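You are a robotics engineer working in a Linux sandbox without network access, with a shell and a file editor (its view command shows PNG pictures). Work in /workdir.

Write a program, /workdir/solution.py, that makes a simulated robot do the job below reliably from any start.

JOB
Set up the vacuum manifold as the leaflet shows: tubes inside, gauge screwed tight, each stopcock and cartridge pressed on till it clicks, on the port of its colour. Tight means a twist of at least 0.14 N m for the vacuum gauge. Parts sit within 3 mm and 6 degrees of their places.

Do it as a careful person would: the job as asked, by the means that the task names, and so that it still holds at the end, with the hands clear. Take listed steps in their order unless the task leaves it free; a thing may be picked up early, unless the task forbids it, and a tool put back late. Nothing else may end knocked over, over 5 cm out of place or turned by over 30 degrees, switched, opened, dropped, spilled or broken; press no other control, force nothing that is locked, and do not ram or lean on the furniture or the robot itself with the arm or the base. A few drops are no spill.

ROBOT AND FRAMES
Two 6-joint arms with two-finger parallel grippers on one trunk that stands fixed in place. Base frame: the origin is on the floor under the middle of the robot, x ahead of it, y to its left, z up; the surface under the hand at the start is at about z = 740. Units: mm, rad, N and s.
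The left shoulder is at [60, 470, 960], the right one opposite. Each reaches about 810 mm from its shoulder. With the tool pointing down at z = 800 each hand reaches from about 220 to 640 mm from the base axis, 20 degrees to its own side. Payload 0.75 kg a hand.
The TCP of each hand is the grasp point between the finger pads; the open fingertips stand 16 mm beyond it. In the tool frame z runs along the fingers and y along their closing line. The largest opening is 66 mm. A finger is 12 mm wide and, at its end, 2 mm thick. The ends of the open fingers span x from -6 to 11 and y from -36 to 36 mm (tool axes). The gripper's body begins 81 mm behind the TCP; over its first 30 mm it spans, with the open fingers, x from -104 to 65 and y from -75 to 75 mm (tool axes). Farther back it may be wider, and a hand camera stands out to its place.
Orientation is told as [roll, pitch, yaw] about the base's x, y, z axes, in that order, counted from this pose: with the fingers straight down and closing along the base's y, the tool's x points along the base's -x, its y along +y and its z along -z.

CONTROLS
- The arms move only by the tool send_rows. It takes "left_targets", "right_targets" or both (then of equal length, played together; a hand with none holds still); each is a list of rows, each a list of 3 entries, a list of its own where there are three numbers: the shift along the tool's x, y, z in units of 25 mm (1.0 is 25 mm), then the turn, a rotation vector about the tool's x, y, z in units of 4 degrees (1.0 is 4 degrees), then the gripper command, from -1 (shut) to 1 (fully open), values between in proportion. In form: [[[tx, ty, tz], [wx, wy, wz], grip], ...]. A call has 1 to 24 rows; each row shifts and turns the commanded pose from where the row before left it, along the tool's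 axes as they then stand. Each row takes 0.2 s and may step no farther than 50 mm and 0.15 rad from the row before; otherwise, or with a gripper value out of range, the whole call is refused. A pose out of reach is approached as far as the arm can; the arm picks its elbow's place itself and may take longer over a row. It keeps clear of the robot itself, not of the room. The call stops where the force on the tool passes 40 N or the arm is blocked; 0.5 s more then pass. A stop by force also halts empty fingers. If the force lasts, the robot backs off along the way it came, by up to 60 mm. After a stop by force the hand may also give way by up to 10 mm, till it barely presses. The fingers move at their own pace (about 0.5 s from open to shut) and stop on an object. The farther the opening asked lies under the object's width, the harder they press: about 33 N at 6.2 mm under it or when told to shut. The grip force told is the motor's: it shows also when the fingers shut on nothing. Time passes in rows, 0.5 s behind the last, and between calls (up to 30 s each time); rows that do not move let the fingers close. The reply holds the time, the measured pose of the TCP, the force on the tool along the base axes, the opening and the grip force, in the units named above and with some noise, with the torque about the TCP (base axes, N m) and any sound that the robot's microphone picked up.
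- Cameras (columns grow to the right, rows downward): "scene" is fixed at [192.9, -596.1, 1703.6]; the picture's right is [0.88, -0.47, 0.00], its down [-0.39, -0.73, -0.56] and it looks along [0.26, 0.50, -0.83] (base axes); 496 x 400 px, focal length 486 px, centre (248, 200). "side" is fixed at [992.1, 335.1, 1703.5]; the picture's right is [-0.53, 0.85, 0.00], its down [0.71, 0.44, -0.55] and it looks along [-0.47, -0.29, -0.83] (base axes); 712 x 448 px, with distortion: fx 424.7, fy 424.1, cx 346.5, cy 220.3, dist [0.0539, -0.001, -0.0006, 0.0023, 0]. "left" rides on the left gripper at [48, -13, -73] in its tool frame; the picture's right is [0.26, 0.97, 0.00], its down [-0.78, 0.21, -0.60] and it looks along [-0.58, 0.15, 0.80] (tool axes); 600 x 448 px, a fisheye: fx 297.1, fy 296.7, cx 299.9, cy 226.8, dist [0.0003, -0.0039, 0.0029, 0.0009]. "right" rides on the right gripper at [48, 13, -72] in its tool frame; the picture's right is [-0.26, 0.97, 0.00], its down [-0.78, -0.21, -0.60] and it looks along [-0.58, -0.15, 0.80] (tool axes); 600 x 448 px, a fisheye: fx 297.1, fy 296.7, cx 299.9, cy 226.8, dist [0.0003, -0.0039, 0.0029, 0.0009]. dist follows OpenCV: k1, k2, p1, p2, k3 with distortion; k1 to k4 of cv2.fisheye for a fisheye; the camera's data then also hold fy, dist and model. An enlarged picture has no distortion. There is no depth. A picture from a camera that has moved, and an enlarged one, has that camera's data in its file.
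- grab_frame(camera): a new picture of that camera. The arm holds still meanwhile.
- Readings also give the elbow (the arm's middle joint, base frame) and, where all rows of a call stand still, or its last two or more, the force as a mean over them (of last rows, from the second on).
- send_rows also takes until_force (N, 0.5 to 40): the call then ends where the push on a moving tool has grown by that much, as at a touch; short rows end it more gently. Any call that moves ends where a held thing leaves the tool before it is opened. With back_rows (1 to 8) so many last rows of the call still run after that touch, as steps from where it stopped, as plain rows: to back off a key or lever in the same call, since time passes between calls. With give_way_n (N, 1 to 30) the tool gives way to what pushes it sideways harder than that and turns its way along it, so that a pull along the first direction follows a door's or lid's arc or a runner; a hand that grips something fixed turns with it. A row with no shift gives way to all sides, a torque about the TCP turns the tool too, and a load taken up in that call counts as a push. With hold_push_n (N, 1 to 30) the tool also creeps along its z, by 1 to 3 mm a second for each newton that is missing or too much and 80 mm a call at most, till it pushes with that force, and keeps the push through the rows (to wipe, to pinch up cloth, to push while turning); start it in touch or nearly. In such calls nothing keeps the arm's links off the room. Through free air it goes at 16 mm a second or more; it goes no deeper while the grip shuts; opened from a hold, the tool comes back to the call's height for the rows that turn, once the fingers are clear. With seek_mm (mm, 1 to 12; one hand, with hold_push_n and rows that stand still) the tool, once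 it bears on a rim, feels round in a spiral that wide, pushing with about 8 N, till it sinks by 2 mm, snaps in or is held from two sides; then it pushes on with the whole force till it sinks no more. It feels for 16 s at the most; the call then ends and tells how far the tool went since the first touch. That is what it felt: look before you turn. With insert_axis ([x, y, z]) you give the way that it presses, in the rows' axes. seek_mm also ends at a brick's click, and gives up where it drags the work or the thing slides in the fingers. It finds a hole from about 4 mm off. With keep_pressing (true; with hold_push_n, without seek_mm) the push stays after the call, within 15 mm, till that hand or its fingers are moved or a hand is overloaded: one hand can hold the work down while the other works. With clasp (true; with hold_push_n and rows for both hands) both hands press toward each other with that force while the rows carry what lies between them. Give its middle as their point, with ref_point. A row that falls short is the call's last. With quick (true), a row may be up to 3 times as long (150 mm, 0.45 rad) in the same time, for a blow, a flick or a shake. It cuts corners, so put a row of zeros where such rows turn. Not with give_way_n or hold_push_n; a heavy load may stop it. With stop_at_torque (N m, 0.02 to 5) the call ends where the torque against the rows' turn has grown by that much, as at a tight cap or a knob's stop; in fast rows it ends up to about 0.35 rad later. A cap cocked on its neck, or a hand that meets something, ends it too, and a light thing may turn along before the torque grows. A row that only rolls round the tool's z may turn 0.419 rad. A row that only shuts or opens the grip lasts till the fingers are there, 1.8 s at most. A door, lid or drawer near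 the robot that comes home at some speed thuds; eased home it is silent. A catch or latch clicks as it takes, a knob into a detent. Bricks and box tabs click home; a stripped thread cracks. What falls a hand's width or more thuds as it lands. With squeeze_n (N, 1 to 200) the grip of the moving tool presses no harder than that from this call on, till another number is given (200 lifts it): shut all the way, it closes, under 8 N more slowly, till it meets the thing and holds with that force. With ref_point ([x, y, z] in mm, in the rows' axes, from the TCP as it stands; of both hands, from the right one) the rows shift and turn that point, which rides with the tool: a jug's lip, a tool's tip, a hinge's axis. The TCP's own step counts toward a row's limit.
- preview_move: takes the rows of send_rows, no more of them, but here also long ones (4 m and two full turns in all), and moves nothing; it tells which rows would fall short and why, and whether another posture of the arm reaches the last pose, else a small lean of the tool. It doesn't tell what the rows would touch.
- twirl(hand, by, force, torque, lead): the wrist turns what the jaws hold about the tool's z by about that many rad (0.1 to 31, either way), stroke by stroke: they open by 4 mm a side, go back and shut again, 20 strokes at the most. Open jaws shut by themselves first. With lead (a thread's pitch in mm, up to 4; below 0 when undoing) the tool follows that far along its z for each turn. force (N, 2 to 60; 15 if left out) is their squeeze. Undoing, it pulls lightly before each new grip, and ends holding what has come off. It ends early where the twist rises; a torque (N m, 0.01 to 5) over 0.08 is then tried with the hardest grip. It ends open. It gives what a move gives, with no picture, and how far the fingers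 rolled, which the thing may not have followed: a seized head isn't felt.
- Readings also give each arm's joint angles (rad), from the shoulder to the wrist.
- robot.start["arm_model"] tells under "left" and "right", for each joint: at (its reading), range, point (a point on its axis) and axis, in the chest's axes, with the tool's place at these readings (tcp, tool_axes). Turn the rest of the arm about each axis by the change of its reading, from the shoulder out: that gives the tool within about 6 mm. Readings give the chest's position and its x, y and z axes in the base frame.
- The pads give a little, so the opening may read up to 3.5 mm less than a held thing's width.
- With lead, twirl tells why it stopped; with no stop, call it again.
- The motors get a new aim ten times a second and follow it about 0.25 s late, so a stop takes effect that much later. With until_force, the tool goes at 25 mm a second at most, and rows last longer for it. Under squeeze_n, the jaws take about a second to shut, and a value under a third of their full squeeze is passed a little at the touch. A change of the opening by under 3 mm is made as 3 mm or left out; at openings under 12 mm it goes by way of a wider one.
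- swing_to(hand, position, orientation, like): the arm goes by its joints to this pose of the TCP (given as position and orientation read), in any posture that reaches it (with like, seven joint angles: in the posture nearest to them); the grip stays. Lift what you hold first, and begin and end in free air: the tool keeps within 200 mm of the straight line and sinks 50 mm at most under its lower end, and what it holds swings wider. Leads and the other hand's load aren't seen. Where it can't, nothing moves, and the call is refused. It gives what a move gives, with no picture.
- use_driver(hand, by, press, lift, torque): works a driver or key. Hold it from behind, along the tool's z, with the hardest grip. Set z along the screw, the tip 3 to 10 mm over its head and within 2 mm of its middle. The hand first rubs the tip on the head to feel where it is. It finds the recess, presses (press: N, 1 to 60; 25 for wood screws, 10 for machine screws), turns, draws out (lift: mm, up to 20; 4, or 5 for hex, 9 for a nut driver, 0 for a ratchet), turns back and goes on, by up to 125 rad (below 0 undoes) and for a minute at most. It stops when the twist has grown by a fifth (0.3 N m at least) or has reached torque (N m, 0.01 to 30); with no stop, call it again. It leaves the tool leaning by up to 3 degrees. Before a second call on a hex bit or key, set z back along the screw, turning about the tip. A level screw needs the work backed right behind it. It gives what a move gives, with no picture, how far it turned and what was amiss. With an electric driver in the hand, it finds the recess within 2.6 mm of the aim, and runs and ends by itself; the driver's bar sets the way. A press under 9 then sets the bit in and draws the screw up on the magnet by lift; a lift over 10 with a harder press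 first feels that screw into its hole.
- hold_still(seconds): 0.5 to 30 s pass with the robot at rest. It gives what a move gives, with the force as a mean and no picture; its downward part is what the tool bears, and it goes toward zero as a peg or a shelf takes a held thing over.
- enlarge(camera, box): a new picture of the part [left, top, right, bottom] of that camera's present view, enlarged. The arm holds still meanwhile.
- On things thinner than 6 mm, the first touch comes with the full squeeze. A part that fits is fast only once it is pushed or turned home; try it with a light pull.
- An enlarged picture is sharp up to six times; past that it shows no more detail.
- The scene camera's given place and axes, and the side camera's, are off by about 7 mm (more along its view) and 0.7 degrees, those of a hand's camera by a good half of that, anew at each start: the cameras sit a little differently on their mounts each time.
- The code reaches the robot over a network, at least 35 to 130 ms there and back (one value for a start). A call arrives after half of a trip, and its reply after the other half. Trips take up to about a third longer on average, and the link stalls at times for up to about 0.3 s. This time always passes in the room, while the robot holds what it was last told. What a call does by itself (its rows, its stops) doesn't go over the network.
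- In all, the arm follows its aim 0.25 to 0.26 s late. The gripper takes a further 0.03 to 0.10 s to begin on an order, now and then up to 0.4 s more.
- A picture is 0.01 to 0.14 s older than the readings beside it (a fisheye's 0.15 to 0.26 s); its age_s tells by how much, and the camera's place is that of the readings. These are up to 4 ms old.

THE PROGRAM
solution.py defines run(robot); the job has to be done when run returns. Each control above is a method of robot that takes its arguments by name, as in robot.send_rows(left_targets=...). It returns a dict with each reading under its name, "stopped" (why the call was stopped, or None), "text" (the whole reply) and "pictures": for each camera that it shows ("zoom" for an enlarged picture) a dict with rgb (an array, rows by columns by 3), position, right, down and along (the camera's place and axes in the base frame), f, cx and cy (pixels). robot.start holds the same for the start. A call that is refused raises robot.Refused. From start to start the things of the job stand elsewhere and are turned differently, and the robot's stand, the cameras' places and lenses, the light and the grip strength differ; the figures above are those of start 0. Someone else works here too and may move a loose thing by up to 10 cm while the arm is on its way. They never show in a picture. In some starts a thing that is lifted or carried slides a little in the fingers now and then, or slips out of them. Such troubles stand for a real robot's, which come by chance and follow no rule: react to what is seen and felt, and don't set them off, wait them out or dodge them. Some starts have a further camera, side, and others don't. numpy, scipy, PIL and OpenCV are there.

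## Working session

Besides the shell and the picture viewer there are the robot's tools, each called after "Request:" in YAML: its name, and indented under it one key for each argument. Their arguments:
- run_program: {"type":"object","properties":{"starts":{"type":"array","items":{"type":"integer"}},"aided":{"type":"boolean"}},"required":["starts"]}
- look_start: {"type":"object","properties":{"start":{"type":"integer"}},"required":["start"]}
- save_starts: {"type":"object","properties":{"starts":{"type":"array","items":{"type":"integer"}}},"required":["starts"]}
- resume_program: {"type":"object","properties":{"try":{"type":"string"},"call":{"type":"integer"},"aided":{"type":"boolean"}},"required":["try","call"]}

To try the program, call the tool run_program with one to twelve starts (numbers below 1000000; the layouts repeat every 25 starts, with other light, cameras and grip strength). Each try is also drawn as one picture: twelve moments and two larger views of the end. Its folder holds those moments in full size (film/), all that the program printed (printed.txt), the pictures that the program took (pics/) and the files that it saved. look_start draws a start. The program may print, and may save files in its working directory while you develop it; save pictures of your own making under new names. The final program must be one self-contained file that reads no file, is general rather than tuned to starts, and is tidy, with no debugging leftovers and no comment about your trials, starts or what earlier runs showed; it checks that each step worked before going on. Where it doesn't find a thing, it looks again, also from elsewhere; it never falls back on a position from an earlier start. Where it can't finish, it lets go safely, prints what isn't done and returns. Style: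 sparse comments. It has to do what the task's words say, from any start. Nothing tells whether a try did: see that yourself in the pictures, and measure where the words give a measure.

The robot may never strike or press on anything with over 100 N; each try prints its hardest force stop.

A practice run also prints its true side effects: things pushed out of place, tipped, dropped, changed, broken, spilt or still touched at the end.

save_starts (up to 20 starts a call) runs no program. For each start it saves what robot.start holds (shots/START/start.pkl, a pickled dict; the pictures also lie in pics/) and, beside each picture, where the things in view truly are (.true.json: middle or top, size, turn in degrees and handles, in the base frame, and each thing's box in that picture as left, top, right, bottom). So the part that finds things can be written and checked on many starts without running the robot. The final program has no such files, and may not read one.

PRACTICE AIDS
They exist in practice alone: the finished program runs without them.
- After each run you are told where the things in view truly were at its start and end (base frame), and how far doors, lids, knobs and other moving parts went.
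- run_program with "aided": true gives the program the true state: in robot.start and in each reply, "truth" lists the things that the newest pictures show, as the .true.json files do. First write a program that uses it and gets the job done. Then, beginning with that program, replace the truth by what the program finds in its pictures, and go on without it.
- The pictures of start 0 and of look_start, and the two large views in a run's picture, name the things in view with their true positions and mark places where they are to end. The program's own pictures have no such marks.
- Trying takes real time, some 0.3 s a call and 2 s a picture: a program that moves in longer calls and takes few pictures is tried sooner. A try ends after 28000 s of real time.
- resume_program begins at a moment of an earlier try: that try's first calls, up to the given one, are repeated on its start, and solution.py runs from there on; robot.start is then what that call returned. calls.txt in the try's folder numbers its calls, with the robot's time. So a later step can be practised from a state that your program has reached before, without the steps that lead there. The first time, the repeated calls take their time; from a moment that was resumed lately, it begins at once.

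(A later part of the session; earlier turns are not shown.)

View /workdir/tmp/a.png

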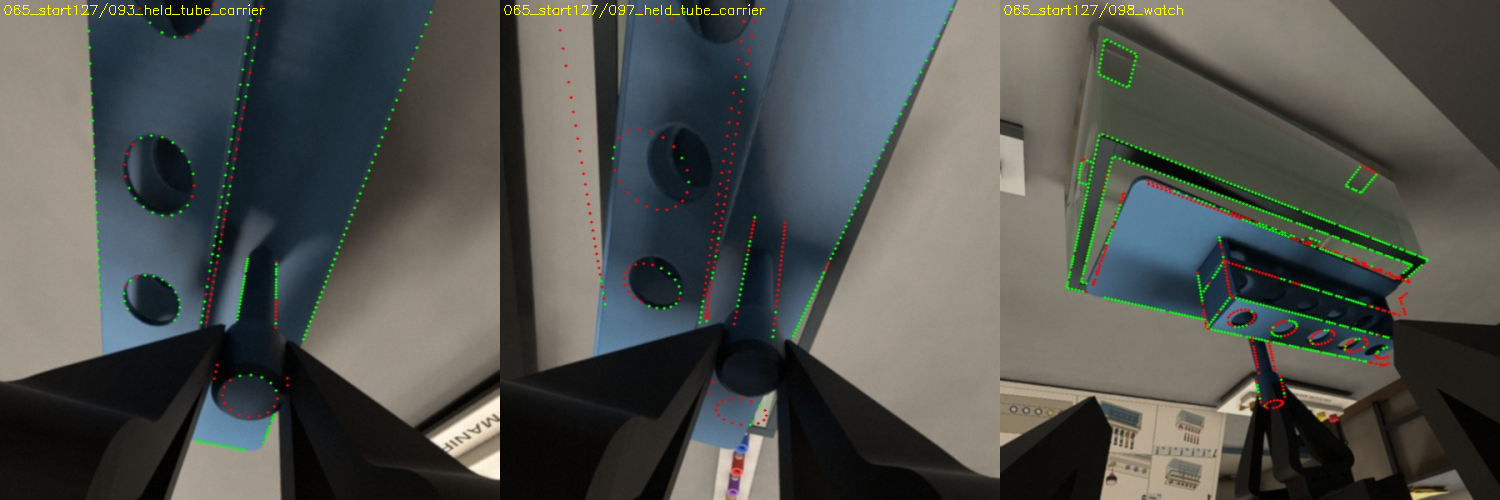

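```bash
cd /workdir && ls && wc -l src/*.py && cat src/h_job.py
```

```text
__pycache__
ba.py
build.sh
core.py
dev.py
kin.py
lg.sh
models.py
mont.py
pics
plot.py
runs
shots
solution.py
src
start0
t.py
t2.py
tmp
vis.py
  112 src/a_geometry.py
  215 src/b_shapes.py
  227 src/c_vision.py
  158 src/d_arm.py
  180 src/e_room.py
  319 src/f_skills.py
  233 src/g_handling.py
  567 src/h_job.py
 2011 total
# ---------------------------------------------------------------- the job

THREAD_TOP = -4.6  # the gauge's foot under the port's top as the thread begins
GAUGE_SEAT = -9.7
SOCKET = 9.0  # how deep a stopcock or a cartridge sits
STROKE = 2.6
TIGHT = 0.27  # N m as read, of which up to 0.1 is the wrist's friction


class Job(Handling):
    berth = port_hues = gauge_port = None

    def prepare(self):
        for arm in self.arms:
            home = self.home(arm)
            angles = Rotation.from_matrix(home[:3, :3] @ DOWN).as_euler('xyz')
            self.call('swing_to', hand=arm.side, position=list(home[:3, 3]), orientation=list(angles),
                      like=[0, 0, 0, 1.7, 0, 1.4, 0])
            arm.aim = home
        self.jaws((self.left, OPEN), (self.right, OPEN))
        room = self.room
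        for thing in room.things:
            room.forget(thing)
        for arm, things in ((self.left, [room.carrier, room.lid, room.tank]),
                            (self.right, [room.cocks, room.cartridges, room.tubes, room.tank])):
            side = np.sign(arm.shoulder[1])
            points = [(x, side * y) for x, y in ((420, 300), (600, 320), (480, 80), (330, 200), (600, 200), (480, 450),
                                                 (660, 420), (330, 400), (400, 0))]
            for point in points:
                self.travel(arm, self.look_pose(arm, [*point, TABLE], 340))
                if self.calibrate_lens(arm):
                    break
            else:
                raise Failed(f'the {arm.side} camera does not show the fingers')
            self.survey(arm, things, points)
            if room.tank.spot is not None:
                self.locate(arm, room.tank)
            self.park(arm)
        for thing in room.things:
            if thing.spot is None:
                raise Failed(f'the {thing.name} is not found')

    def strain(self, T):
        """How far the hands would have to overreach to work on the tank at the pose T."""
        left, right, lid = self.left, self.right, RIM - LID_PLUG + PORT_TOP
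        gauge, port, knob = apply(T, [(*GAUGE_PORT, lid + 45), (*PORTS[0], lid + 95), np.add(KNOB, [0, 0, RIM + 15])])
        return (3 * max(right.stretch(pinch(0, 0, gauge)) - 565, 0)
                + max(right.stretch(pinch(right.bearing(port), 30, port)) - 560, 0)
                + max(left.stretch(pinch(0, 0, knob)) - 570, 0))

    def tank_place(self):
        """A free place for the tank at which the right hand reaches all the ports and the left hand its middle."""
        tank, options = self.room.tank, []
        for x, y, yaw in itertools.product(range(300, 500, 10), range(-60, 121, 10), range(-125, -50, 5)):
            T = shift(x, y, TABLE) @ spin(yaw)
            if apply(T, [(-130, -58, 0), (130, -58, 0)])[:, 0].min() > 240:
                options.append((self.strain(T) + 0.03 * apart(T, tank.pose)[0] + 5 * apart(T, tank.pose)[1], T))
        clearance = self.room.obstacles(skip=self.room.stack())
        ring = Shape(8).rect(-130, 130, -58, 58, 0).points
        walls = np.vstack([ring + [0, 0, z] for z in (3, 14, 26, 45, 80)])
        best = np.inf, tank.pose
        for cost, T in sorted(options, key=lambda option: option[0]):
            if cost > best[0]:
                break
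            least = clearance(apply(T, walls), table=False)
            if least > 8 and cost + 2 * max(25 - least, 0) < best[0]:
                way = np.vstack([apply(between(tank.pose, T, share), walls) for share in (0.2, 0.4, 0.6, 0.8)])
                if clearance(way, table=False) > 8:
                    best = cost + 2 * max(25 - least, 0), T
        return best[1]

    def grip_tank(self, goal):
        """Both hands take the tank by its end walls; tells whether they hold it."""
        tank, beside_tubes = self.room.tank, 10 * bool(self.room.carrier.parts)
        clearance, tilts = self.room.obstacles(skip=self.room.stack()), range(0, 50, 5)
        for arm, end in ((self.left, -125.7), (self.right, 125.7)):
            grips = [pinch(90, tilt, (end, beside_tubes, RIM - 16)) for tilt in tilts]
            # Near full stretch the joints' friction reads as a large force.
            merits = [min(0.5, *self.merits(arm, [tank.pose @ grip, goal @ grip], 34, 45, clearance))
                      - max(arm.stretch(tank.pose @ grip) - 470, 0) / 200 - lean / 400
                      for lean, grip in zip(tilts, grips)]
            before, grip = tank.pose, grips[np.argmax(merits)]
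            seen = self.reach_for(arm, tank, grip, 34, 40)
            # The two hands may still disagree a little on where the tank is.
            if seen is None and (apart(before, tank.pose)[0] > 45 or self.reach_for(arm, tank, grip, 34, 40) is None):
                return False
        self.jaws((self.left, 0.0), (self.right, 0.0))
        return all(4 < arm.gap < 13 for arm in self.arms)

    def carry_tank(self, goal):
        """Slides the tank as long as an arm is far stretched, and lifts it a little for the rest of the way."""
        tank = self.room.tank
        grips = {arm: inv(tank.pose) @ arm.place() for arm in self.arms}
        for _ in range(8):
            start = tank.pose
            count = int(max(apart(start, goal)[0], 130 * apart(start, goal)[1]) / 5) + 2
            poses = [start] * 3 + [between(start, goal, (i + 1) / count) for i in range(count)] + [goal] * 5
            stretch = np.max([[arm.stretch(T @ grips[arm]) for T in poses] for arm in self.arms], axis=0)
            lift = np.r_[0.35, 0.7, np.ones(count + 2), 0.7, 0.35, 0, 0] * np.clip((520 - stretch) / 40, 0, 1)
            poses = [shift(z=6 * share) @ T for share, T in zip(lift, poses)]
            with suppress(Stopped):
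                self.send({arm: arm.rows_along([arm.solve(T @ grips[arm]) for T in poses], -5 * lift)
                           for arm in self.arms})
            self.room.put(tank, between(*(arm.place() @ inv(grips[arm]) for arm in self.arms), 0.5))
            if apart(tank.pose, goal)[0] < 12 or min(arm.gap for arm in self.arms) < 4:
                return

    def draw_tank(self):
        """Moves the tank to where the right hand can work on all of it."""
        tank = self.room.tank
        for leeway in (20, 20, 35, 45):
            goal = self.tank_place()
            if apart(tank.pose, goal)[0] < leeway and apart(tank.pose, goal)[1] < 0.2:
                self.berth = tank.pose
                return
            if self.grip_tank(goal):
                self.carry_tank(goal)
            self.jaws((self.left, 34), (self.right, 34))
            for arm in self.arms:
                self.rise(arm, 45)
            self.park(self.right)
            self.locate(self.left, tank)
        raise Failed('the tank cannot be drawn near')

    def astray(self):
        """Whether the tank, not yet shut, has been moved from where it was drawn to a place that is harder to reach."""
        tank = self.room.tank
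        if self.berth is None or self.room.lid.height > TABLE or apart(tank.pose, self.berth)[0] < 25:
            return False
        return self.strain(tank.pose) > self.strain(self.berth) + 15 or tank.spot[0] < 280

    def put_back(self, arm):
        """Sets what the hand holds down where it came from."""
        thing, origin = arm.held.thing, arm.held.origin
        self.set_down(arm, origin)
        if arm is self.left:
            thing.stand(origin, TABLE)

    def draw_tank_back(self):
        for arm in self.arms:
            if arm.held:
                self.put_back(arm)
            self.park(arm)
        self.draw_tank()
        self.park(self.left)
        if len(self.room.carrier.parts) == len(PORTS):
            self.centre_carrier()

    def grip_for(self, thing, point, opening, rise):
        """A grip of the left hand across the carrier or the lid that also suits its way into the tank."""
        arm, options = self.left, list(itertools.product((0, 180), range(0, 35, 5)))
        grips, over = [pinch(heading, tilt, point) for heading, tilt in options], shift(z=RIM) @ self.room.tank.pose
        merits = np.minimum(self.merits(arm, thing.pose @ grips, opening, rise, self.room.obstacles(skip=[thing])),
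                            self.merits(arm, over @ grips, opening, 25, lambda _: 10))
        return grips[np.argmax(merits - np.array(options)[:, 1] / 150)]

    def draw_lid(self, distance):
        """Slides the lid toward the left shoulder by its middle port, which a leaning hand reaches from farther off."""
        arm, lid = self.left, self.room.lid
        port, clearance = (*PORTS[3], PORT_TOP - 2.5), self.room.obstacles(skip=[lid])
        step = shift(*distance * unit((arm.shoulder - lid.pose[:3, 3]) * [1, 1, 0]))
        grips = [pinch(heading, tilt, port) for heading in (90, -90) for tilt in range(15, 60, 5)]
        merits = np.minimum(*(self.merits(arm, T @ grips, 27, 40, clearance) for T in (lid.pose, step @ lid.pose)))
        seen = self.reach_for(arm, lid, grips[merits.argmax()], 27, 40)
        if seen is None:
            return
        if self.close_on(arm, lid, seen, port, 17, [port]):
            self.slide(arm, step @ arm.place(), step=5, free=False)
            lid.put(arm.place() @ arm.held.pose)
        self.let_go(arm, 27, 50)

    def fetch(self, thing, point, width, opening, load):
        arm = self.left
        for _ in range(5):
            grip = self.grip_for(thing, point, opening, 60)
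            if thing is self.room.lid and arm.stretch(thing.pose @ grip) > 580:
                self.draw_lid(arm.stretch(thing.pose @ grip) - 545)
                continue
            seen = self.reach_for(arm, thing, grip, opening, 40)
            if seen is None:
                continue
            if self.close_on(arm, thing, seen, point, width, thing.body.corners()):
                if thing.height == TABLE and not thing.fallen:
                    thing.origin = seen
                thing.carried, arm.load, arm.held.origin = True, load, thing.origin
                self.rise(arm, 40)
                self.inspect(arm)
                return
            self.rise(arm, 40)
        raise Failed(f'the {thing.name} could not be taken')

    def watch(self):
        """Where the tank is for the left hand, from one picture of the right camera that also shows what is held."""
        arm, tank = self.left, self.room.tank
        here = arm.place() @ arm.held.pose
        X = inv(self.right.place() @ self.right.lens)
        corners = np.vstack([apply(here, arm.held.corners), apply(tank.pose, tank.body.corners())])
        view = self.picture(self.right, apply(X, corners))
        view.blockers.append((hand_solids(arm.gap), X @ arm.place(), 3.0))
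        held = refit(view, arm.held.shape, X @ here, (4, 0.015), [range(-12, 13, 3)] * 2 + [(-4, 0, 4), [0], [0], [0]])
        seen = self.measure(self.right, tank, view, [(arm.held.cover, held.X, 1.0)])
        if seen is None:
            return None
        if held.score < 0.7:
            return tank.pose
        seen = level(here @ inv(self.right.place() @ self.right.lens @ held.X) @ seen)
        # The picture is least sure of the distance, so that is taken from the heights over the table.
        sight = here[:3, 3] - inv(X)[:3, 3]
        return shift(*sight * (tank.pose[2, 3] - seen[2, 3]) / sight[2]) @ seen

    def hover(self, thing):
        """Brings what the left hand holds just over the tank's rim; gives the tank's pose."""
        arm, tank = self.left, self.room.tank
        for leeway in (12, 20, 30):
            before = tank.pose
            self.travel(self.right, self.look_pose(self.right, apply(before, [20, 0, RIM + 45]), 310, (35, 25)), OPEN)
            self.travel(arm, shift(z=RIM + 18) @ before @ inv(arm.held.pose))
            self.inspect(arm)
            seen = self.watch()
            if seen is not None and apart(seen, before)[0] < leeway:
                self.align(arm, seen, RIM + 12)
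                closer = self.watch()
                return seen if closer is None or apart(closer, seen)[0] > 7 else closer
            self.park(arm)
            self.locate(self.right, tank)
            if thing is self.room.lid and self.astray():
                break
        raise Failed(f'the {thing.name} could not be brought over the tank')

    def dip_in(self, rim, dip):
        """Dips one end of the held thing into the rim, leads it up to the wall there, and levels it lower down."""
        arm = self.left
        poses = [rim @ twist([x, 0, z, 0, np.radians(dip) * share, 0]) @ inv(arm.held.pose)
                 for x, z, share in ((-3, 5 + 2 * dip, 1), (-3, -1, 1), (1, -2, 1), (1, -9, 0.5), (0, -15, 0))]
        self.slide(arm, poses[0], step=4)
        self.settle(arm, poses[0], arm.held.pose[:3, 3], 1.0, 4)
        self.follow(arm, arm.line([arm.place()] + poses[1:], 2), free=False)
        return self.inspect(arm) and self.height_over(arm, rim) < -9 and lean_of(arm.place() @ arm.held.pose) < 2.2

    def set_in(self, thing, seat, dip, opening, rise):
        """Lowers the carrier or the lid onto its seat in the tank and lets go."""
        arm = self.left
        for aside in (0, 0, 1.5, -1.5, 3, -3):
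            goal = self.hover(thing) @ shift(0, aside, seat)
            if (self.dip_in(goal @ shift(z=RIM - seat), dip)
                    and (RIM - seat < 25 or self.lower(arm, goal, 10, step=6) < 25)
                    and self.lower(arm, goal, -3, push=1.5, step=2.5) < 4.5):
                thing.stand(goal, TABLE + seat)
                self.let_go(arm, opening, rise)
                return
            self.lower(arm, goal, RIM - seat + 20)
        raise Failed(f'the {thing.name} does not go into the tank')

    def sits(self, arm, thing):
        """Looks whether the carrier or the lid lies level on its seat."""
        seen = self.locate(arm, thing)
        return lean_of(seen) < 1.8 and abs(seen[2, 3] - thing.height) < 4

    def put_in_tank(self, thing, seat, dip, point, width, opening, rise, load):
        arm = self.left
        for _ in range(3):
            if thing.fallen and not arm.held:
                self.park(self.right)
                far, angle = apart(self.locate(arm, thing), shift(z=seat) @ self.room.tank.pose)
                if far < 9 and angle < 0.04:
                    thing.stand(thing.pose, TABLE + seat)
                    if self.sits(arm, thing):
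                        return self.park(arm)
            if not arm.held:
                self.fetch(thing, point, width, opening, load)
            self.set_in(thing, seat, dip, opening - 2, rise)
            if self.sits(arm, thing):
                return self.park(arm)
        raise Failed(f'the {thing.name} does not sit in the tank')

    def put_carrier(self):
        self.put_in_tank(self.room.carrier, TANK_FLOOR, 4.5, KNOB, 18, 32, 70, 1.5)

    def centre_carrier(self):
        """The carrier has some play, and the tubes push it aside: slides it back to the middle of the tank."""
        arm, tank, carrier = self.left, self.room.tank, self.room.carrier
        holes = np.c_[PORTS, np.zeros(len(PORTS))]
        self.park(self.right)
        for leeway in (1.3, 1.6, 2.0, 2.4, 2.8):
            rim, seen = self.locate(arm, tank), self.measure(arm, carrier)
            seen = self.locate(arm, carrier) if seen is None else seen
            miss, turn = (apply(rim, [0, 0, RIM]) - apply(seen, [0, 0, 30]))[:2], wrap(yaw_of(rim) - yaw_of(seen))
            if np.abs(apply(shift(*miss) @ seen @ spin(turn), holes) - apply(seen, holes)).max() < leeway:
                return
            seen = self.reach_for(arm, carrier, self.grip_for(carrier, KNOB_TOP, 28, 40), 28, 45)
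            if seen is not None and self.close_on(arm, carrier, seen, KNOB_TOP, 18, [KNOB_TOP]):
                goal = shift(*miss) @ seen @ spin(turn) @ inv(arm.held.pose)
                self.slide(arm, goal)
                self.settle(arm, goal, arm.held.pose[:3, 3], 0.7)
                self.let_go(arm, 28, 50)
        raise Failed('the tube carrier cannot be centred')

    def put_lid(self):
        self.put_in_tank(self.room.lid, RIM - LID_PLUG, 2.5, BAR, 29.5, 46, 50, 3.5)

    def take(self, rack, key, seat, opening, depth):
        """The right hand takes a part out of its rack, in a grip that also suits its seat."""
        if key not in rack.parts:
            self.stand_up(rack, key)
        arm, (kind, position) = self.right, rack.parts[key]
        part, tilts = Part(kind), [0] if kind is GAUGE else range(15, 50, 5)
        headings = HEADINGS[np.abs(wrap(2 * HEADINGS)) <= 50] if kind is STOPCOCK else HEADINGS
        for _ in range(4):
            clearance, options = self.room.obstacles(without=key), []
            for tilt in tilts:
                grips = [pinch(heading, tilt, kind.point) for heading in headings]
                here = self.merits(arm, rack.pose @ shift(*position) @ grips, opening, 60, clearance)
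                there = self.merits(arm, seat @ grips, opening, depth + 20, clearance)
                merits = np.minimum(here, there if kind is STOPCOCK else there.max()) + 0.05 * here
                options.append((merits.max() - abs(tilt - 27) / 100, tilt, grips[merits.argmax()]))
            local = shift(*position) @ max(options)[2]
            seen = self.reach_for(arm, rack, local, opening, kind.length - kind.grip + 20)
            if seen is None:
                continue
            if self.close_on(arm, part, seen @ shift(*position), kind.point, 2 * kind.radius, kind.corners):
                del rack.parts[key]
                self.room.part, part.carried = part, True
                self.rise(arm, rack.body.points[:, 2].max() - kind.foot + 12, 5)
                self.inspect(arm)
                return
            self.rise(arm, 40)
        raise Failed(f'a {kind.name} could not be taken')

    def facing(self, thing, seat, opening, depth):
        """The seat of the held round part, turned to where the hand has most room."""
        seats = np.array([seat @ spin(heading) for heading in HEADINGS])
        poses = thing.pose @ seats @ inv(self.right.held.pose)
        return seats[self.merits(self.right, poses, opening, depth + 20, self.room.obstacles()).argmax()]

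    def put_tube(self, i):
        arm, carrier = self.right, self.room.carrier
        position = (*PORTS[i], 4.0)
        if ('tube', i) in carrier.parts:
            return
        if not arm.held:
            self.take(self.room.tubes, ('tube', 4 - i), carrier.pose @ shift(*position) @ shift(z=12), 27, RIM - 20)
        for aside in ASIDE:
            seat = self.facing(carrier, shift(*position) @ shift(*aside, 12), 27, RIM - 20) @ shift(z=-12)
            goal = self.present(arm, carrier, seat, [RIM - TANK_FLOOR + 12, HOLE_TOP + 4])
            self.align(arm, goal, HOLE_TOP + 1, 1.4)
            if self.lower(arm, goal, HOLE_TOP - 16) < HOLE_TOP - 10:
                self.lower(arm, goal, 10)
                carrier.parts['tube', i] = TUBE, position
                self.let_go(arm, 22, 60)
                return
            self.rise(arm, 30)
        raise Failed('a tube does not go into the carrier')

    def roll(self, goal, height, angle, push=0.0, step=0.1):
        """Rolls the right wrist to this angle, with the gauge's axis kept on the port's."""
        arm = self.right
        yaw, turn = yaw_of(inv(goal) @ arm.place() @ arm.held.pose), angle - arm.q[5]
        turns = np.linspace(0, np.degrees(turn), int(abs(turn) / step) + 2)[1:]
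        path = [arm.solve(goal @ shift(z=height) @ spin(yaw - t) @ inv(arm.held.pose)) for t in turns]
        with suppress(Stopped):
            self.send({arm: arm.rows_along(path, push) + arm.still(2)})

    def twist_felt(self):
        return self.right.reply['right_wrist_torque'][2]

    def start_gauge(self):
        """Sets the held gauge into its port and turns it into the thread; gives the port's pose."""
        arm, lid = self.right, self.room.lid
        for aside in ASIDE:
            seat = shift(*np.add(GAUGE_PORT, aside), PORT_TOP)
            seat = seat @ spin(np.degrees(arm.solve(lid.pose @ seat @ inv(arm.held.pose))[5] + STROKE))
            goal = self.present(arm, lid, seat, [30, 8])
            self.align(arm, goal, 4)
            self.lower(arm, goal, THREAD_TOP - 1, push=1.5, step=2)
            if self.height_over(arm, goal) < THREAD_TOP + 2.5:
                arm.held.fast = True
                self.roll(goal, THREAD_TOP - 1.5, STROKE, push=2)
                self.inspect(arm)
                if self.height_over(arm, goal) < THREAD_TOP + 1.2:
                    return goal
                self.roll(goal, THREAD_TOP + 3, -STROKE - 0.3)
                arm.held.fast = False
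            self.rise(arm, 25)
        raise Failed('the gauge does not find its thread')

    def tighten_gauge(self, goal):
        """Screws the gauge down stroke by stroke, in a grip that slips before the thread could strip."""
        arm = self.right
        for stroke in range(1, 9):
            height = max(THREAD_TOP - 1.25 * stroke, GAUGE_SEAT)
            self.jaws((arm, 52))
            self.roll(goal, height, -STROKE, step=0.13)
            self.jaws((arm, 0.0), squeeze_n=22 if stroke < 5 else 30)
            if arm.gap < 34:
                arm.held.lost = True
                raise Lost('the gauge has come out of its port')
            tight = 0
            for _ in range(20):
                if arm.q[5] > (STROKE + 0.2 if tight else STROKE - 0.3):
                    break
                turn = 0.15 if tight else min(1.0 if stroke > 1 else 2.5, STROKE - arm.q[5])
                self.roll(goal, height - 1, arm.q[5] + turn, push=0.5, step=0.04 if tight else 0.08)
                tight = tight + 1 if self.twist_felt() > TIGHT else 0
                if tight > 1:
                    return
        raise Failed('the gauge does not get tight')

    def put_gauge(self):
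        arm, lid = self.right, self.room.lid
        if ('gauge', 0) in lid.parts:
            return
        if self.port_hues is None:
            self.port_hues = self.read_colours(lid, range(len(PORTS)))
        if not arm.held:
            self.take(self.room.cocks, ('gauge', 0), lid.pose @ shift(*GAUGE_PORT, PORT_TOP), 56, 20)
        if not arm.held.fast:
            self.gauge_port = self.start_gauge()
        self.tighten_gauge(self.gauge_port)
        lid.parts['gauge', 0] = GAUGE, (*GAUGE_PORT, PORT_TOP + GAUGE_SEAT)
        self.let_go(arm, 56, 45)

    def read_colours(self, thing, keys):
        """The hues, as complex numbers, of these ports or parts of the thing."""
        thing.hues = {}
        self.locate(self.right, thing, lambda: all(abs(thing.hues.get(key, 0)) > 0.08 for key in keys))
        return np.array([thing.hues[key] for key in keys])

    def match(self, rack):
        """For each port, the key of the rack's part that has its colour."""
        keys = [key for key, (kind, _) in rack.parts.items() if kind is not GAUGE]
        misses = np.abs(np.angle(np.outer(self.port_hues, self.read_colours(rack, keys).conj())))
        return [keys[j] for j in linear_sum_assignment(misses ** 2)[1]]

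    def press(self, goal, kind):
        """Presses the held part down and eases off again, harder each time, till it clicks."""
        arm = self.right
        for push in (10, 13, 16, 19):
            if arm.held.fast:
                return
            if self.height_over(arm, goal) < -2.5:
                self.inspect(arm)
            # A stopcock cannot be turned once it has clicked.
            if kind is STOPCOCK and self.inspect(arm) and abs(yaw_of(inv(goal) @ arm.place() @ arm.held.pose)) > 1.5:
                self.lower(arm, goal, 0.5, push=1, step=2)
            seated = arm.solve(shift(z=-0.5) @ goal @ inv(arm.held.pose))
            ramp = push * np.array([0.3, 0.5, 0.7, 0.85, 1, 1, 1, 1, 0.7, 0.4, 0.15, 0.05])
            with suppress(Stopped):
                self.follow(arm, [seated] * len(ramp), ramp, free=False)

    def straighten(self):
        """A cartridge has some play in its socket: sets it upright before it is let go."""
        arm = self.right
        for _ in range(3):
            if not self.inspect(arm) or lean_of(arm.place() @ arm.held.pose) < 1.1:
                return
            with suppress(Stopped):
                self.lower(arm, level(arm.place() @ arm.held.pose), 0, push=1, step=1)

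    def put_part(self, rack, kind, i, height):
        """Presses the part that has the colour of port i home at this height of the lid."""
        arm, lid, opening = self.right, self.room.lid, 34
        if (kind.name, i) in lid.parts:
            return
        if not rack.order:
            rack.order = self.match(rack)
        if not arm.held:
            self.take(rack, rack.order[i], lid.pose @ shift(*PORTS[i], height), opening - 2, SOCKET)
        for aside in ASIDE:
            if arm.held.fast:
                break
            seat = shift(*np.add(PORTS[i], aside), height)
            if kind is CARTRIDGE:
                seat = self.facing(lid, seat, opening, SOCKET)
            goal, short = self.insert(arm, lid, seat, SOCKET)
            if short < SOCKET - 2:
                self.press(goal, kind)
            if not arm.held.fast:
                self.rise(arm, 25)
        if not arm.held.fast:
            raise Failed(f'a {kind.name} does not click in')
        lid.parts[kind.name, i], arm.held.thing.carried = (kind, (*PORTS[i], height)), False
        if kind is CARTRIDGE:
            self.straighten()
        self.let_go(arm, opening, 50)

    def put_cock(self, i):
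        self.put_part(self.room.cocks, STOPCOCK, i, PORT_TOP - SOCKET)

    def put_cartridge(self, i):
        self.put_part(self.room.cartridges, CARTRIDGE, i, PORT_TOP + STOPCOCK.length - 2 * SOCKET)

    def check(self):
        """Looks whether the lid still lies on the tank and each port bears the cartridge of its colour."""
        lid = self.room.lid
        hues = self.read_colours(lid, [(CARTRIDGE.name, i) for i in range(len(PORTS))])
        if np.abs(np.angle(hues / self.port_hues)).max() > 0.6 or not self.sits(self.right, lid):
            raise Failed('the manifold does not look as it should')
        self.park(self.right)

    def regain(self):
        """Brings the hands into free air after a mishap, notes what has fallen, and frees the left for a new grip."""
        for arm in self.arms:
            held = arm.held
            if held and (held.lost or not held.thing.carried):
                if held.thing.carried:
                    held.thing.drop(held.last)
                self.let_go(arm, min(arm.gap + 20, OPEN), 20)
            elif not held and arm.grip == 0:
                self.jaws((arm, min(arm.gap + 20, OPEN)))
        for arm in self.arms:
            if not (arm.held and arm.held.fast):
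                self.back_off(arm)
        for arm in self.arms:
            if arm.held and (arm is self.left or arm.held.thing.fallen):
                self.put_back(arm)

    def attempt(self, step, *arguments):
        """Does a step, and takes it up again after a mishap."""
        for tries_left in range(4, -1, -1):
            try:
                if self.astray():
                    self.draw_tank_back()
                return step(*arguments)
            except Failed as failure:
                if not tries_left:
                    raise
                print('Trying again:', failure)
                with suppress(Failed):
                    self.regain()

    def give_up(self):
        """Puts what the hands hold back, or else down where they are, and takes them out of the way."""
        with suppress(Failed):
            self.regain()
        for arm in self.arms:
            with suppress(Failed):
                if arm.held and not arm.held.fast:
                    self.put_back(arm)
            with suppress(Failed):
                if arm.held and not arm.held.fast:
                    self.sink(arm)
            with suppress(Failed):
                if arm.held:
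                    self.let_go(arm, OPEN, 50)
                self.park(arm)

    def steps(self):
        def each(name, step):
            return [(f'{name} {i + 1}', step, i) for i in range(len(PORTS))]

        return [('finding the things', self.prepare), ('drawing the tank near', self.draw_tank),
                ('tube carrier', self.put_carrier), *each('tube', self.put_tube),
                ('centring the carrier', self.centre_carrier), ('lid', self.put_lid), ('gauge', self.put_gauge),
                *each('stopcock', self.put_cock), *each('cartridge', self.put_cartridge), ('last check', self.check)]


def run(robot):
    job = Job(robot)
    steps = job.steps()
    for i, (_, step, *arguments) in enumerate(steps):
        try:
            job.attempt(step, *arguments)
        except Exception as failure:
            print(f'Stopped: {failure}. Not done:', ', '.join(name for name, *_ in steps[i:]))
            job.give_up()
            return
    print('The manifold is set up.')
```

```bash
cd /workdir && cat src/g_handling.py
```

```text
# ---------------------------------------------------------------- handling

HEADINGS = np.arange(-180, 180, 10.0)
ASIDE = [(0, 0), (0, 0), (0, 1), (0, -1), (1, 0), (-1, 0)]  # offsets of the aim from try to try


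def pinch(heading, tilt, point):
    """The tool's pose that pinches this point."""
    return tool(heading, tilt, point) @ shift(z=-PINCH)


class Handling(Skills):
    """Taking things, checking how they sit in the fingers, and setting them into others."""

    @staticmethod
    def merits(arm, poses, opening, rise, clearance):
        """How well the hand gets to each pose of the tool and up from it."""
        points, merits = hand_points(opening, arm.lens[:3, 3]), []
        for T in poses:
            merit = min(arm.ease(T), arm.ease(shift(z=rise) @ T), 1.0)
            if merit > -0.3:
                merit = min(merit, (clearance(apply(T, points)) - 2) / 6)
            merits.append(merit - abs(wrap(yaw_of(T) + 180 - arm.bearing(T[:3, 3]))) / 600)
        return np.array(merits)

    def reach_for(self, arm, thing, local, opening, rise):
        """Brings the open fingers round a point of the thing; gives the thing's pose, or None if it has been moved."""
        before = thing.pose
        self.travel(arm, shift(z=rise) @ before @ local, OPEN)
        seen = self.measure(arm, thing, pitch=thing.pitch)
        if seen is None or apart(before, thing.pose)[0] > 7:
            self.locate(arm, thing)
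            seen = None
        if apart(before, thing.pose)[0] > 10 or apart(before, thing.pose)[1] > 0.08:
            return None
        if seen is None:
            seen = thing.pose
            self.travel(arm, shift(z=rise) @ seen @ local, OPEN)
        arm.grip = opening
        self.slide(arm, shift(z=rise - 4) @ seen @ local, step=3)
        self.slide(arm, seen @ local, step=6)
        closer = self.measure(arm, thing)
        seen = seen if closer is None or apart(closer @ local, seen @ local)[0] > 5 else closer
        self.settle(arm, seen @ local, tolerance=1.0, tries=4)
        return seen

    def close_on(self, arm, thing, stand, point, width, corners):
        """Shuts the fingers on a thing at the pose stand, and tells whether they hold it."""
        self.jaws((arm, 0.0))
        if not width - 5 < arm.gap < width + 4:
            self.jaws((arm, width + 12))
            return False
        held = inv(arm.place()) @ stand
        arm.held = Held(thing, stand, shift(y=-apply(held, point)[1]) @ held, point, corners)
        return True

    def rise(self, arm, height, step=8.0):
        here = arm.place()
        self.slide(arm, self.raised(arm, here, here[2, 3] + height), step, free=False)

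    def back_off(self, arm):
        """Rises till the hand and what it holds are clear of everything."""
        clearance, points, here = self.room.obstacles(), arm.outline(), arm.place()
        heights = range(0, 161, 20)
        self.rise(arm, next((h for h in heights if clearance(apply(shift(z=h) @ here, points)) > 15), heights[-1]))

    def sink(self, arm):
        """Goes straight down till the hand or what it holds meets something."""
        clearance, points, here = self.room.obstacles(), arm.outline(), arm.place()
        self.rise(arm, next(h for h in itertools.count(0, -2) if clearance(apply(shift(z=h) @ here, points)) < 1), 5)

    def inspect(self, arm, view=None):
        """Measures how the held thing sits in the fingers; tells whether it was seen there."""
        held = arm.held
        if view is None:
            view = self.picture(arm, apply(inv(arm.lens) @ held.pose, held.corners))
        view.blockers = view.blockers[:1]
        across = unit(held.pose[1, :3] * [1, 1, 0])
        frame = pose(np.c_[np.cross(across, UP), across, UP], held.point)
        moves = [range(-8, 9, 2), [0], range(-16, 11, 2), [0], np.arange(-0.3, 0.31, 0.04), [0]]
        fit = refit(view, held.shape, inv(arm.lens) @ held.pose, (3, 0.6, 3, 0.015, 0.06, 0.015), moves, frame)
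        slid = apart(arm.lens @ fit.X @ frame, held.pose @ frame)[0] > 6
        if fit.score < (0.7 if slid else 0.55) or fit.count < 20:
            return False
        turn = lever_turn(view, fit.X) if held.shape is STOPCOCK.shape else None
        held.pose = arm.lens @ fit.X @ spin(turn or 0.0)
        return True

    def present(self, arm, thing, seat, heights):
        """Brings the held thing over its seat in the other, lower after each look; gives the seat's pose."""
        steady = False
        for leeway, pitch in ((7, thing.pitch), (12, 0), (20, 0)):
            goal = thing.pose @ seat
            for i, height in enumerate(heights):
                over = shift(z=height) @ goal @ inv(arm.held.pose)
                if i:
                    self.slide(arm, over, step=5)
                else:
                    self.travel(arm, over)
                self.inspect(arm)
                seen = self.measure(arm, thing, pitch=0 if i else pitch)
                if not i and (not steady if seen is None else apart(seen @ seat, goal)[0] > leeway):
                    break
                goal = goal if seen is None else seen @ seat
            else:
                return goal
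            steady = apart(self.locate(arm, thing) @ seat, goal)[0] < 4
        raise Failed(f'the {thing.name} is not seen past the {arm.held.name}')

    def align(self, arm, goal, height, tolerance=1.0):
        self.settle(arm, shift(z=height) @ goal @ inv(arm.held.pose), arm.held.pose[:3, 3], tolerance)

    def height_over(self, arm, goal):
        return (inv(goal) @ arm.place() @ arm.held.pose)[2, 3]

    def lower(self, arm, goal, height, push=0.0, step=4.0):
        """Moves the held thing straight to a height over the goal; gives the height that it got to."""
        path = arm.line([arm.place(), shift(z=height) @ goal @ inv(arm.held.pose)], step)
        self.follow(arm, path + path[-1:], np.r_[np.linspace(arm.push, push, len(path)), push], free=False)
        return self.height_over(arm, goal)

    def insert(self, arm, thing, seat, depth):
        """Leads the held part into a hole of this depth; gives the seat's pose and the part's height over it."""
        goal = self.present(arm, thing, seat, [depth + 25, depth + 5])
        self.align(arm, goal, depth + 2, 1.1)
        self.lower(arm, goal, depth - 4, step=2)
        return goal, self.lower(arm, goal, 0, push=2.5, step=2)

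    def let_go(self, arm, opening, rise):
        """Opens the fingers and draws them up and back from what they held."""
        arm.load, arm.held = 0.0, None
        self.jaws((arm, arm.grip))
        here = arm.place()
        self.jaws((arm, opening))
        back = here @ shift(z=-rise / 2)
        self.follow(arm, arm.line([here, back, self.raised(arm, back, here[2, 3] + rise)], 6), free=False)

    def set_down(self, arm, goal):
        thing = arm.held.thing
        self.travel(arm, shift(z=40) @ goal @ inv(arm.held.pose))
        self.inspect(arm)
        self.align(arm, goal, 32)
        with suppress(Stopped):
            self.lower(arm, goal, -1, push=1.5)
        thing.drop(goal)
        self.let_go(arm, min(arm.gap + 16, OPEN), 60)

    @staticmethod
    def landings(part, grip, tilt):
        """Poses of a part on the table near its place, as the tool sets it down at this tilt."""
        spots = sorted(itertools.product(range(300, 561, 40), range(-460, -139, 40)),
                       key=lambda spot: np.linalg.norm(spot - part.spot[:2]))
        for spot, heading in itertools.product(spots, range(-180, 180, 30)):
            T = pinch(heading, tilt, (*spot, TABLE)) @ inv(grip)
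            yield shift(z=TABLE - apply(T, part.kind.corners)[:, 2].min()) @ T

    def righting(self, part, slot, opening):
        """A grip on a fallen part, the pose to set it down in, and whether that is its slot or a step toward it."""
        arm, kind, clearance = self.right, part.kind, self.room.obstacles(skip=[part])
        lying = shift(z=max(TABLE + 4 - apply(part.pose, part.body.points)[:, 2].min(), 0)) @ part.pose

        def merits(poses):
            return self.merits(arm, poses, opening, 45, clearance)

        options = []
        for tilt in range(-175, 181, 5):
            grips = np.array([pinch(heading, tilt, kind.point) for heading in HEADINGS])
            slopes = (lying @ grips)[:, 2]
            usable = (slopes[:, 2] < -0.62) & (slopes[:, 0] < 0.72) & (np.abs(slopes[:, 1]) < 0.15)
            options += sorted(zip(merits(lying @ grips[usable]), HEADINGS[usable], itertools.repeat(tilt)))[-1:]
        for lean, (merit, heading, tilt) in itertools.product((0, 90, 180), sorted(options, reverse=True)):
            grip, rest = pinch(heading, tilt, kind.point), tilt - np.sign(tilt) * lean
            if merit < 0.1 or not -45 <= rest <= 50:
                continue
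            if lean == 0:
                goals = slot @ np.array([spin(yaw) for yaw in ([0] if kind is STOPCOCK else HEADINGS)])
                there = merits(goals @ grip)
                if there.max() > 0.1:
                    return grip, goals[there.argmax()], True
                continue
            later = np.array([pinch(heading + yaw, way * (lean - 45), kind.point)
                              for yaw in (0, 180) for way in (1, -1)])
            for goal in self.landings(part, grip, rest):
                if (merits([goal @ grip])[0] > 0.3 and clearance(apply(goal, kind.corners), table=False) > 30
                        and merits(goal @ later).max() > 0.5):
                    return grip, goal, False
        raise Failed(f'the fallen {kind.name} is out of reach')

    def stands_in(self, rack, key):
        """Looks whether a part stands in its slot."""
        arm, (kind, position) = self.right, rack.slots[key]
        slot = self.locate(arm, rack) @ shift(*position)
        X = inv(arm.place() @ arm.lens) @ slot
        view = self.picture(arm, apply(X, kind.corners))
        self.add_blockers(arm, view, self.room.part)
        fit = refit(view, kind.shape, X, (1.5, 0.04), [[0]] * 3 + [np.linspace(-0.12, 0.12, 9)] * 2 + [[0]])
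        return fit.score > 0.65 and fit.count > 25

    def stand_up(self, rack, key):
        """Finds a fallen part and stands it in its rack again, by way of the table if it must be turned over."""
        arm, part, (kind, position) = self.right, self.room.part, rack.slots[key]
        opening = 2 * kind.radius + 16
        for _ in range(8):
            if self.stands_in(rack, key):
                break
            self.locate(arm, part)
            grip, goal, upright = self.righting(part, rack.pose @ shift(*position), opening)
            seen = self.reach_for(arm, part, grip, opening, 40)
            if seen is None or not self.close_on(arm, part, seen, kind.point, 2 * kind.radius, kind.corners):
                self.back_off(arm)
                continue
            part.carried = True
            self.rise(arm, 35)
            self.inspect(arm)
            if not upright:
                self.set_down(arm, goal)
            elif self.slot_in(rack, inv(rack.pose) @ goal, opening):
                break
        else:
            raise Failed(f'the fallen {kind.name} cannot be stood up')
        rack.parts[key], self.room.part = (kind, position), None

    def slot_in(self, rack, seat, opening):
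        arm, depth = self.right, rack.body.points[:, 2].max() - seat[2, 3]
        for aside in ASIDE:
            if self.insert(arm, rack, seat @ shift(*aside), depth)[1] < 4:
                self.let_go(arm, opening, 50)
                return True
            self.rise(arm, depth + 15)
        self.set_down(arm, arm.held.origin)
        return False
```

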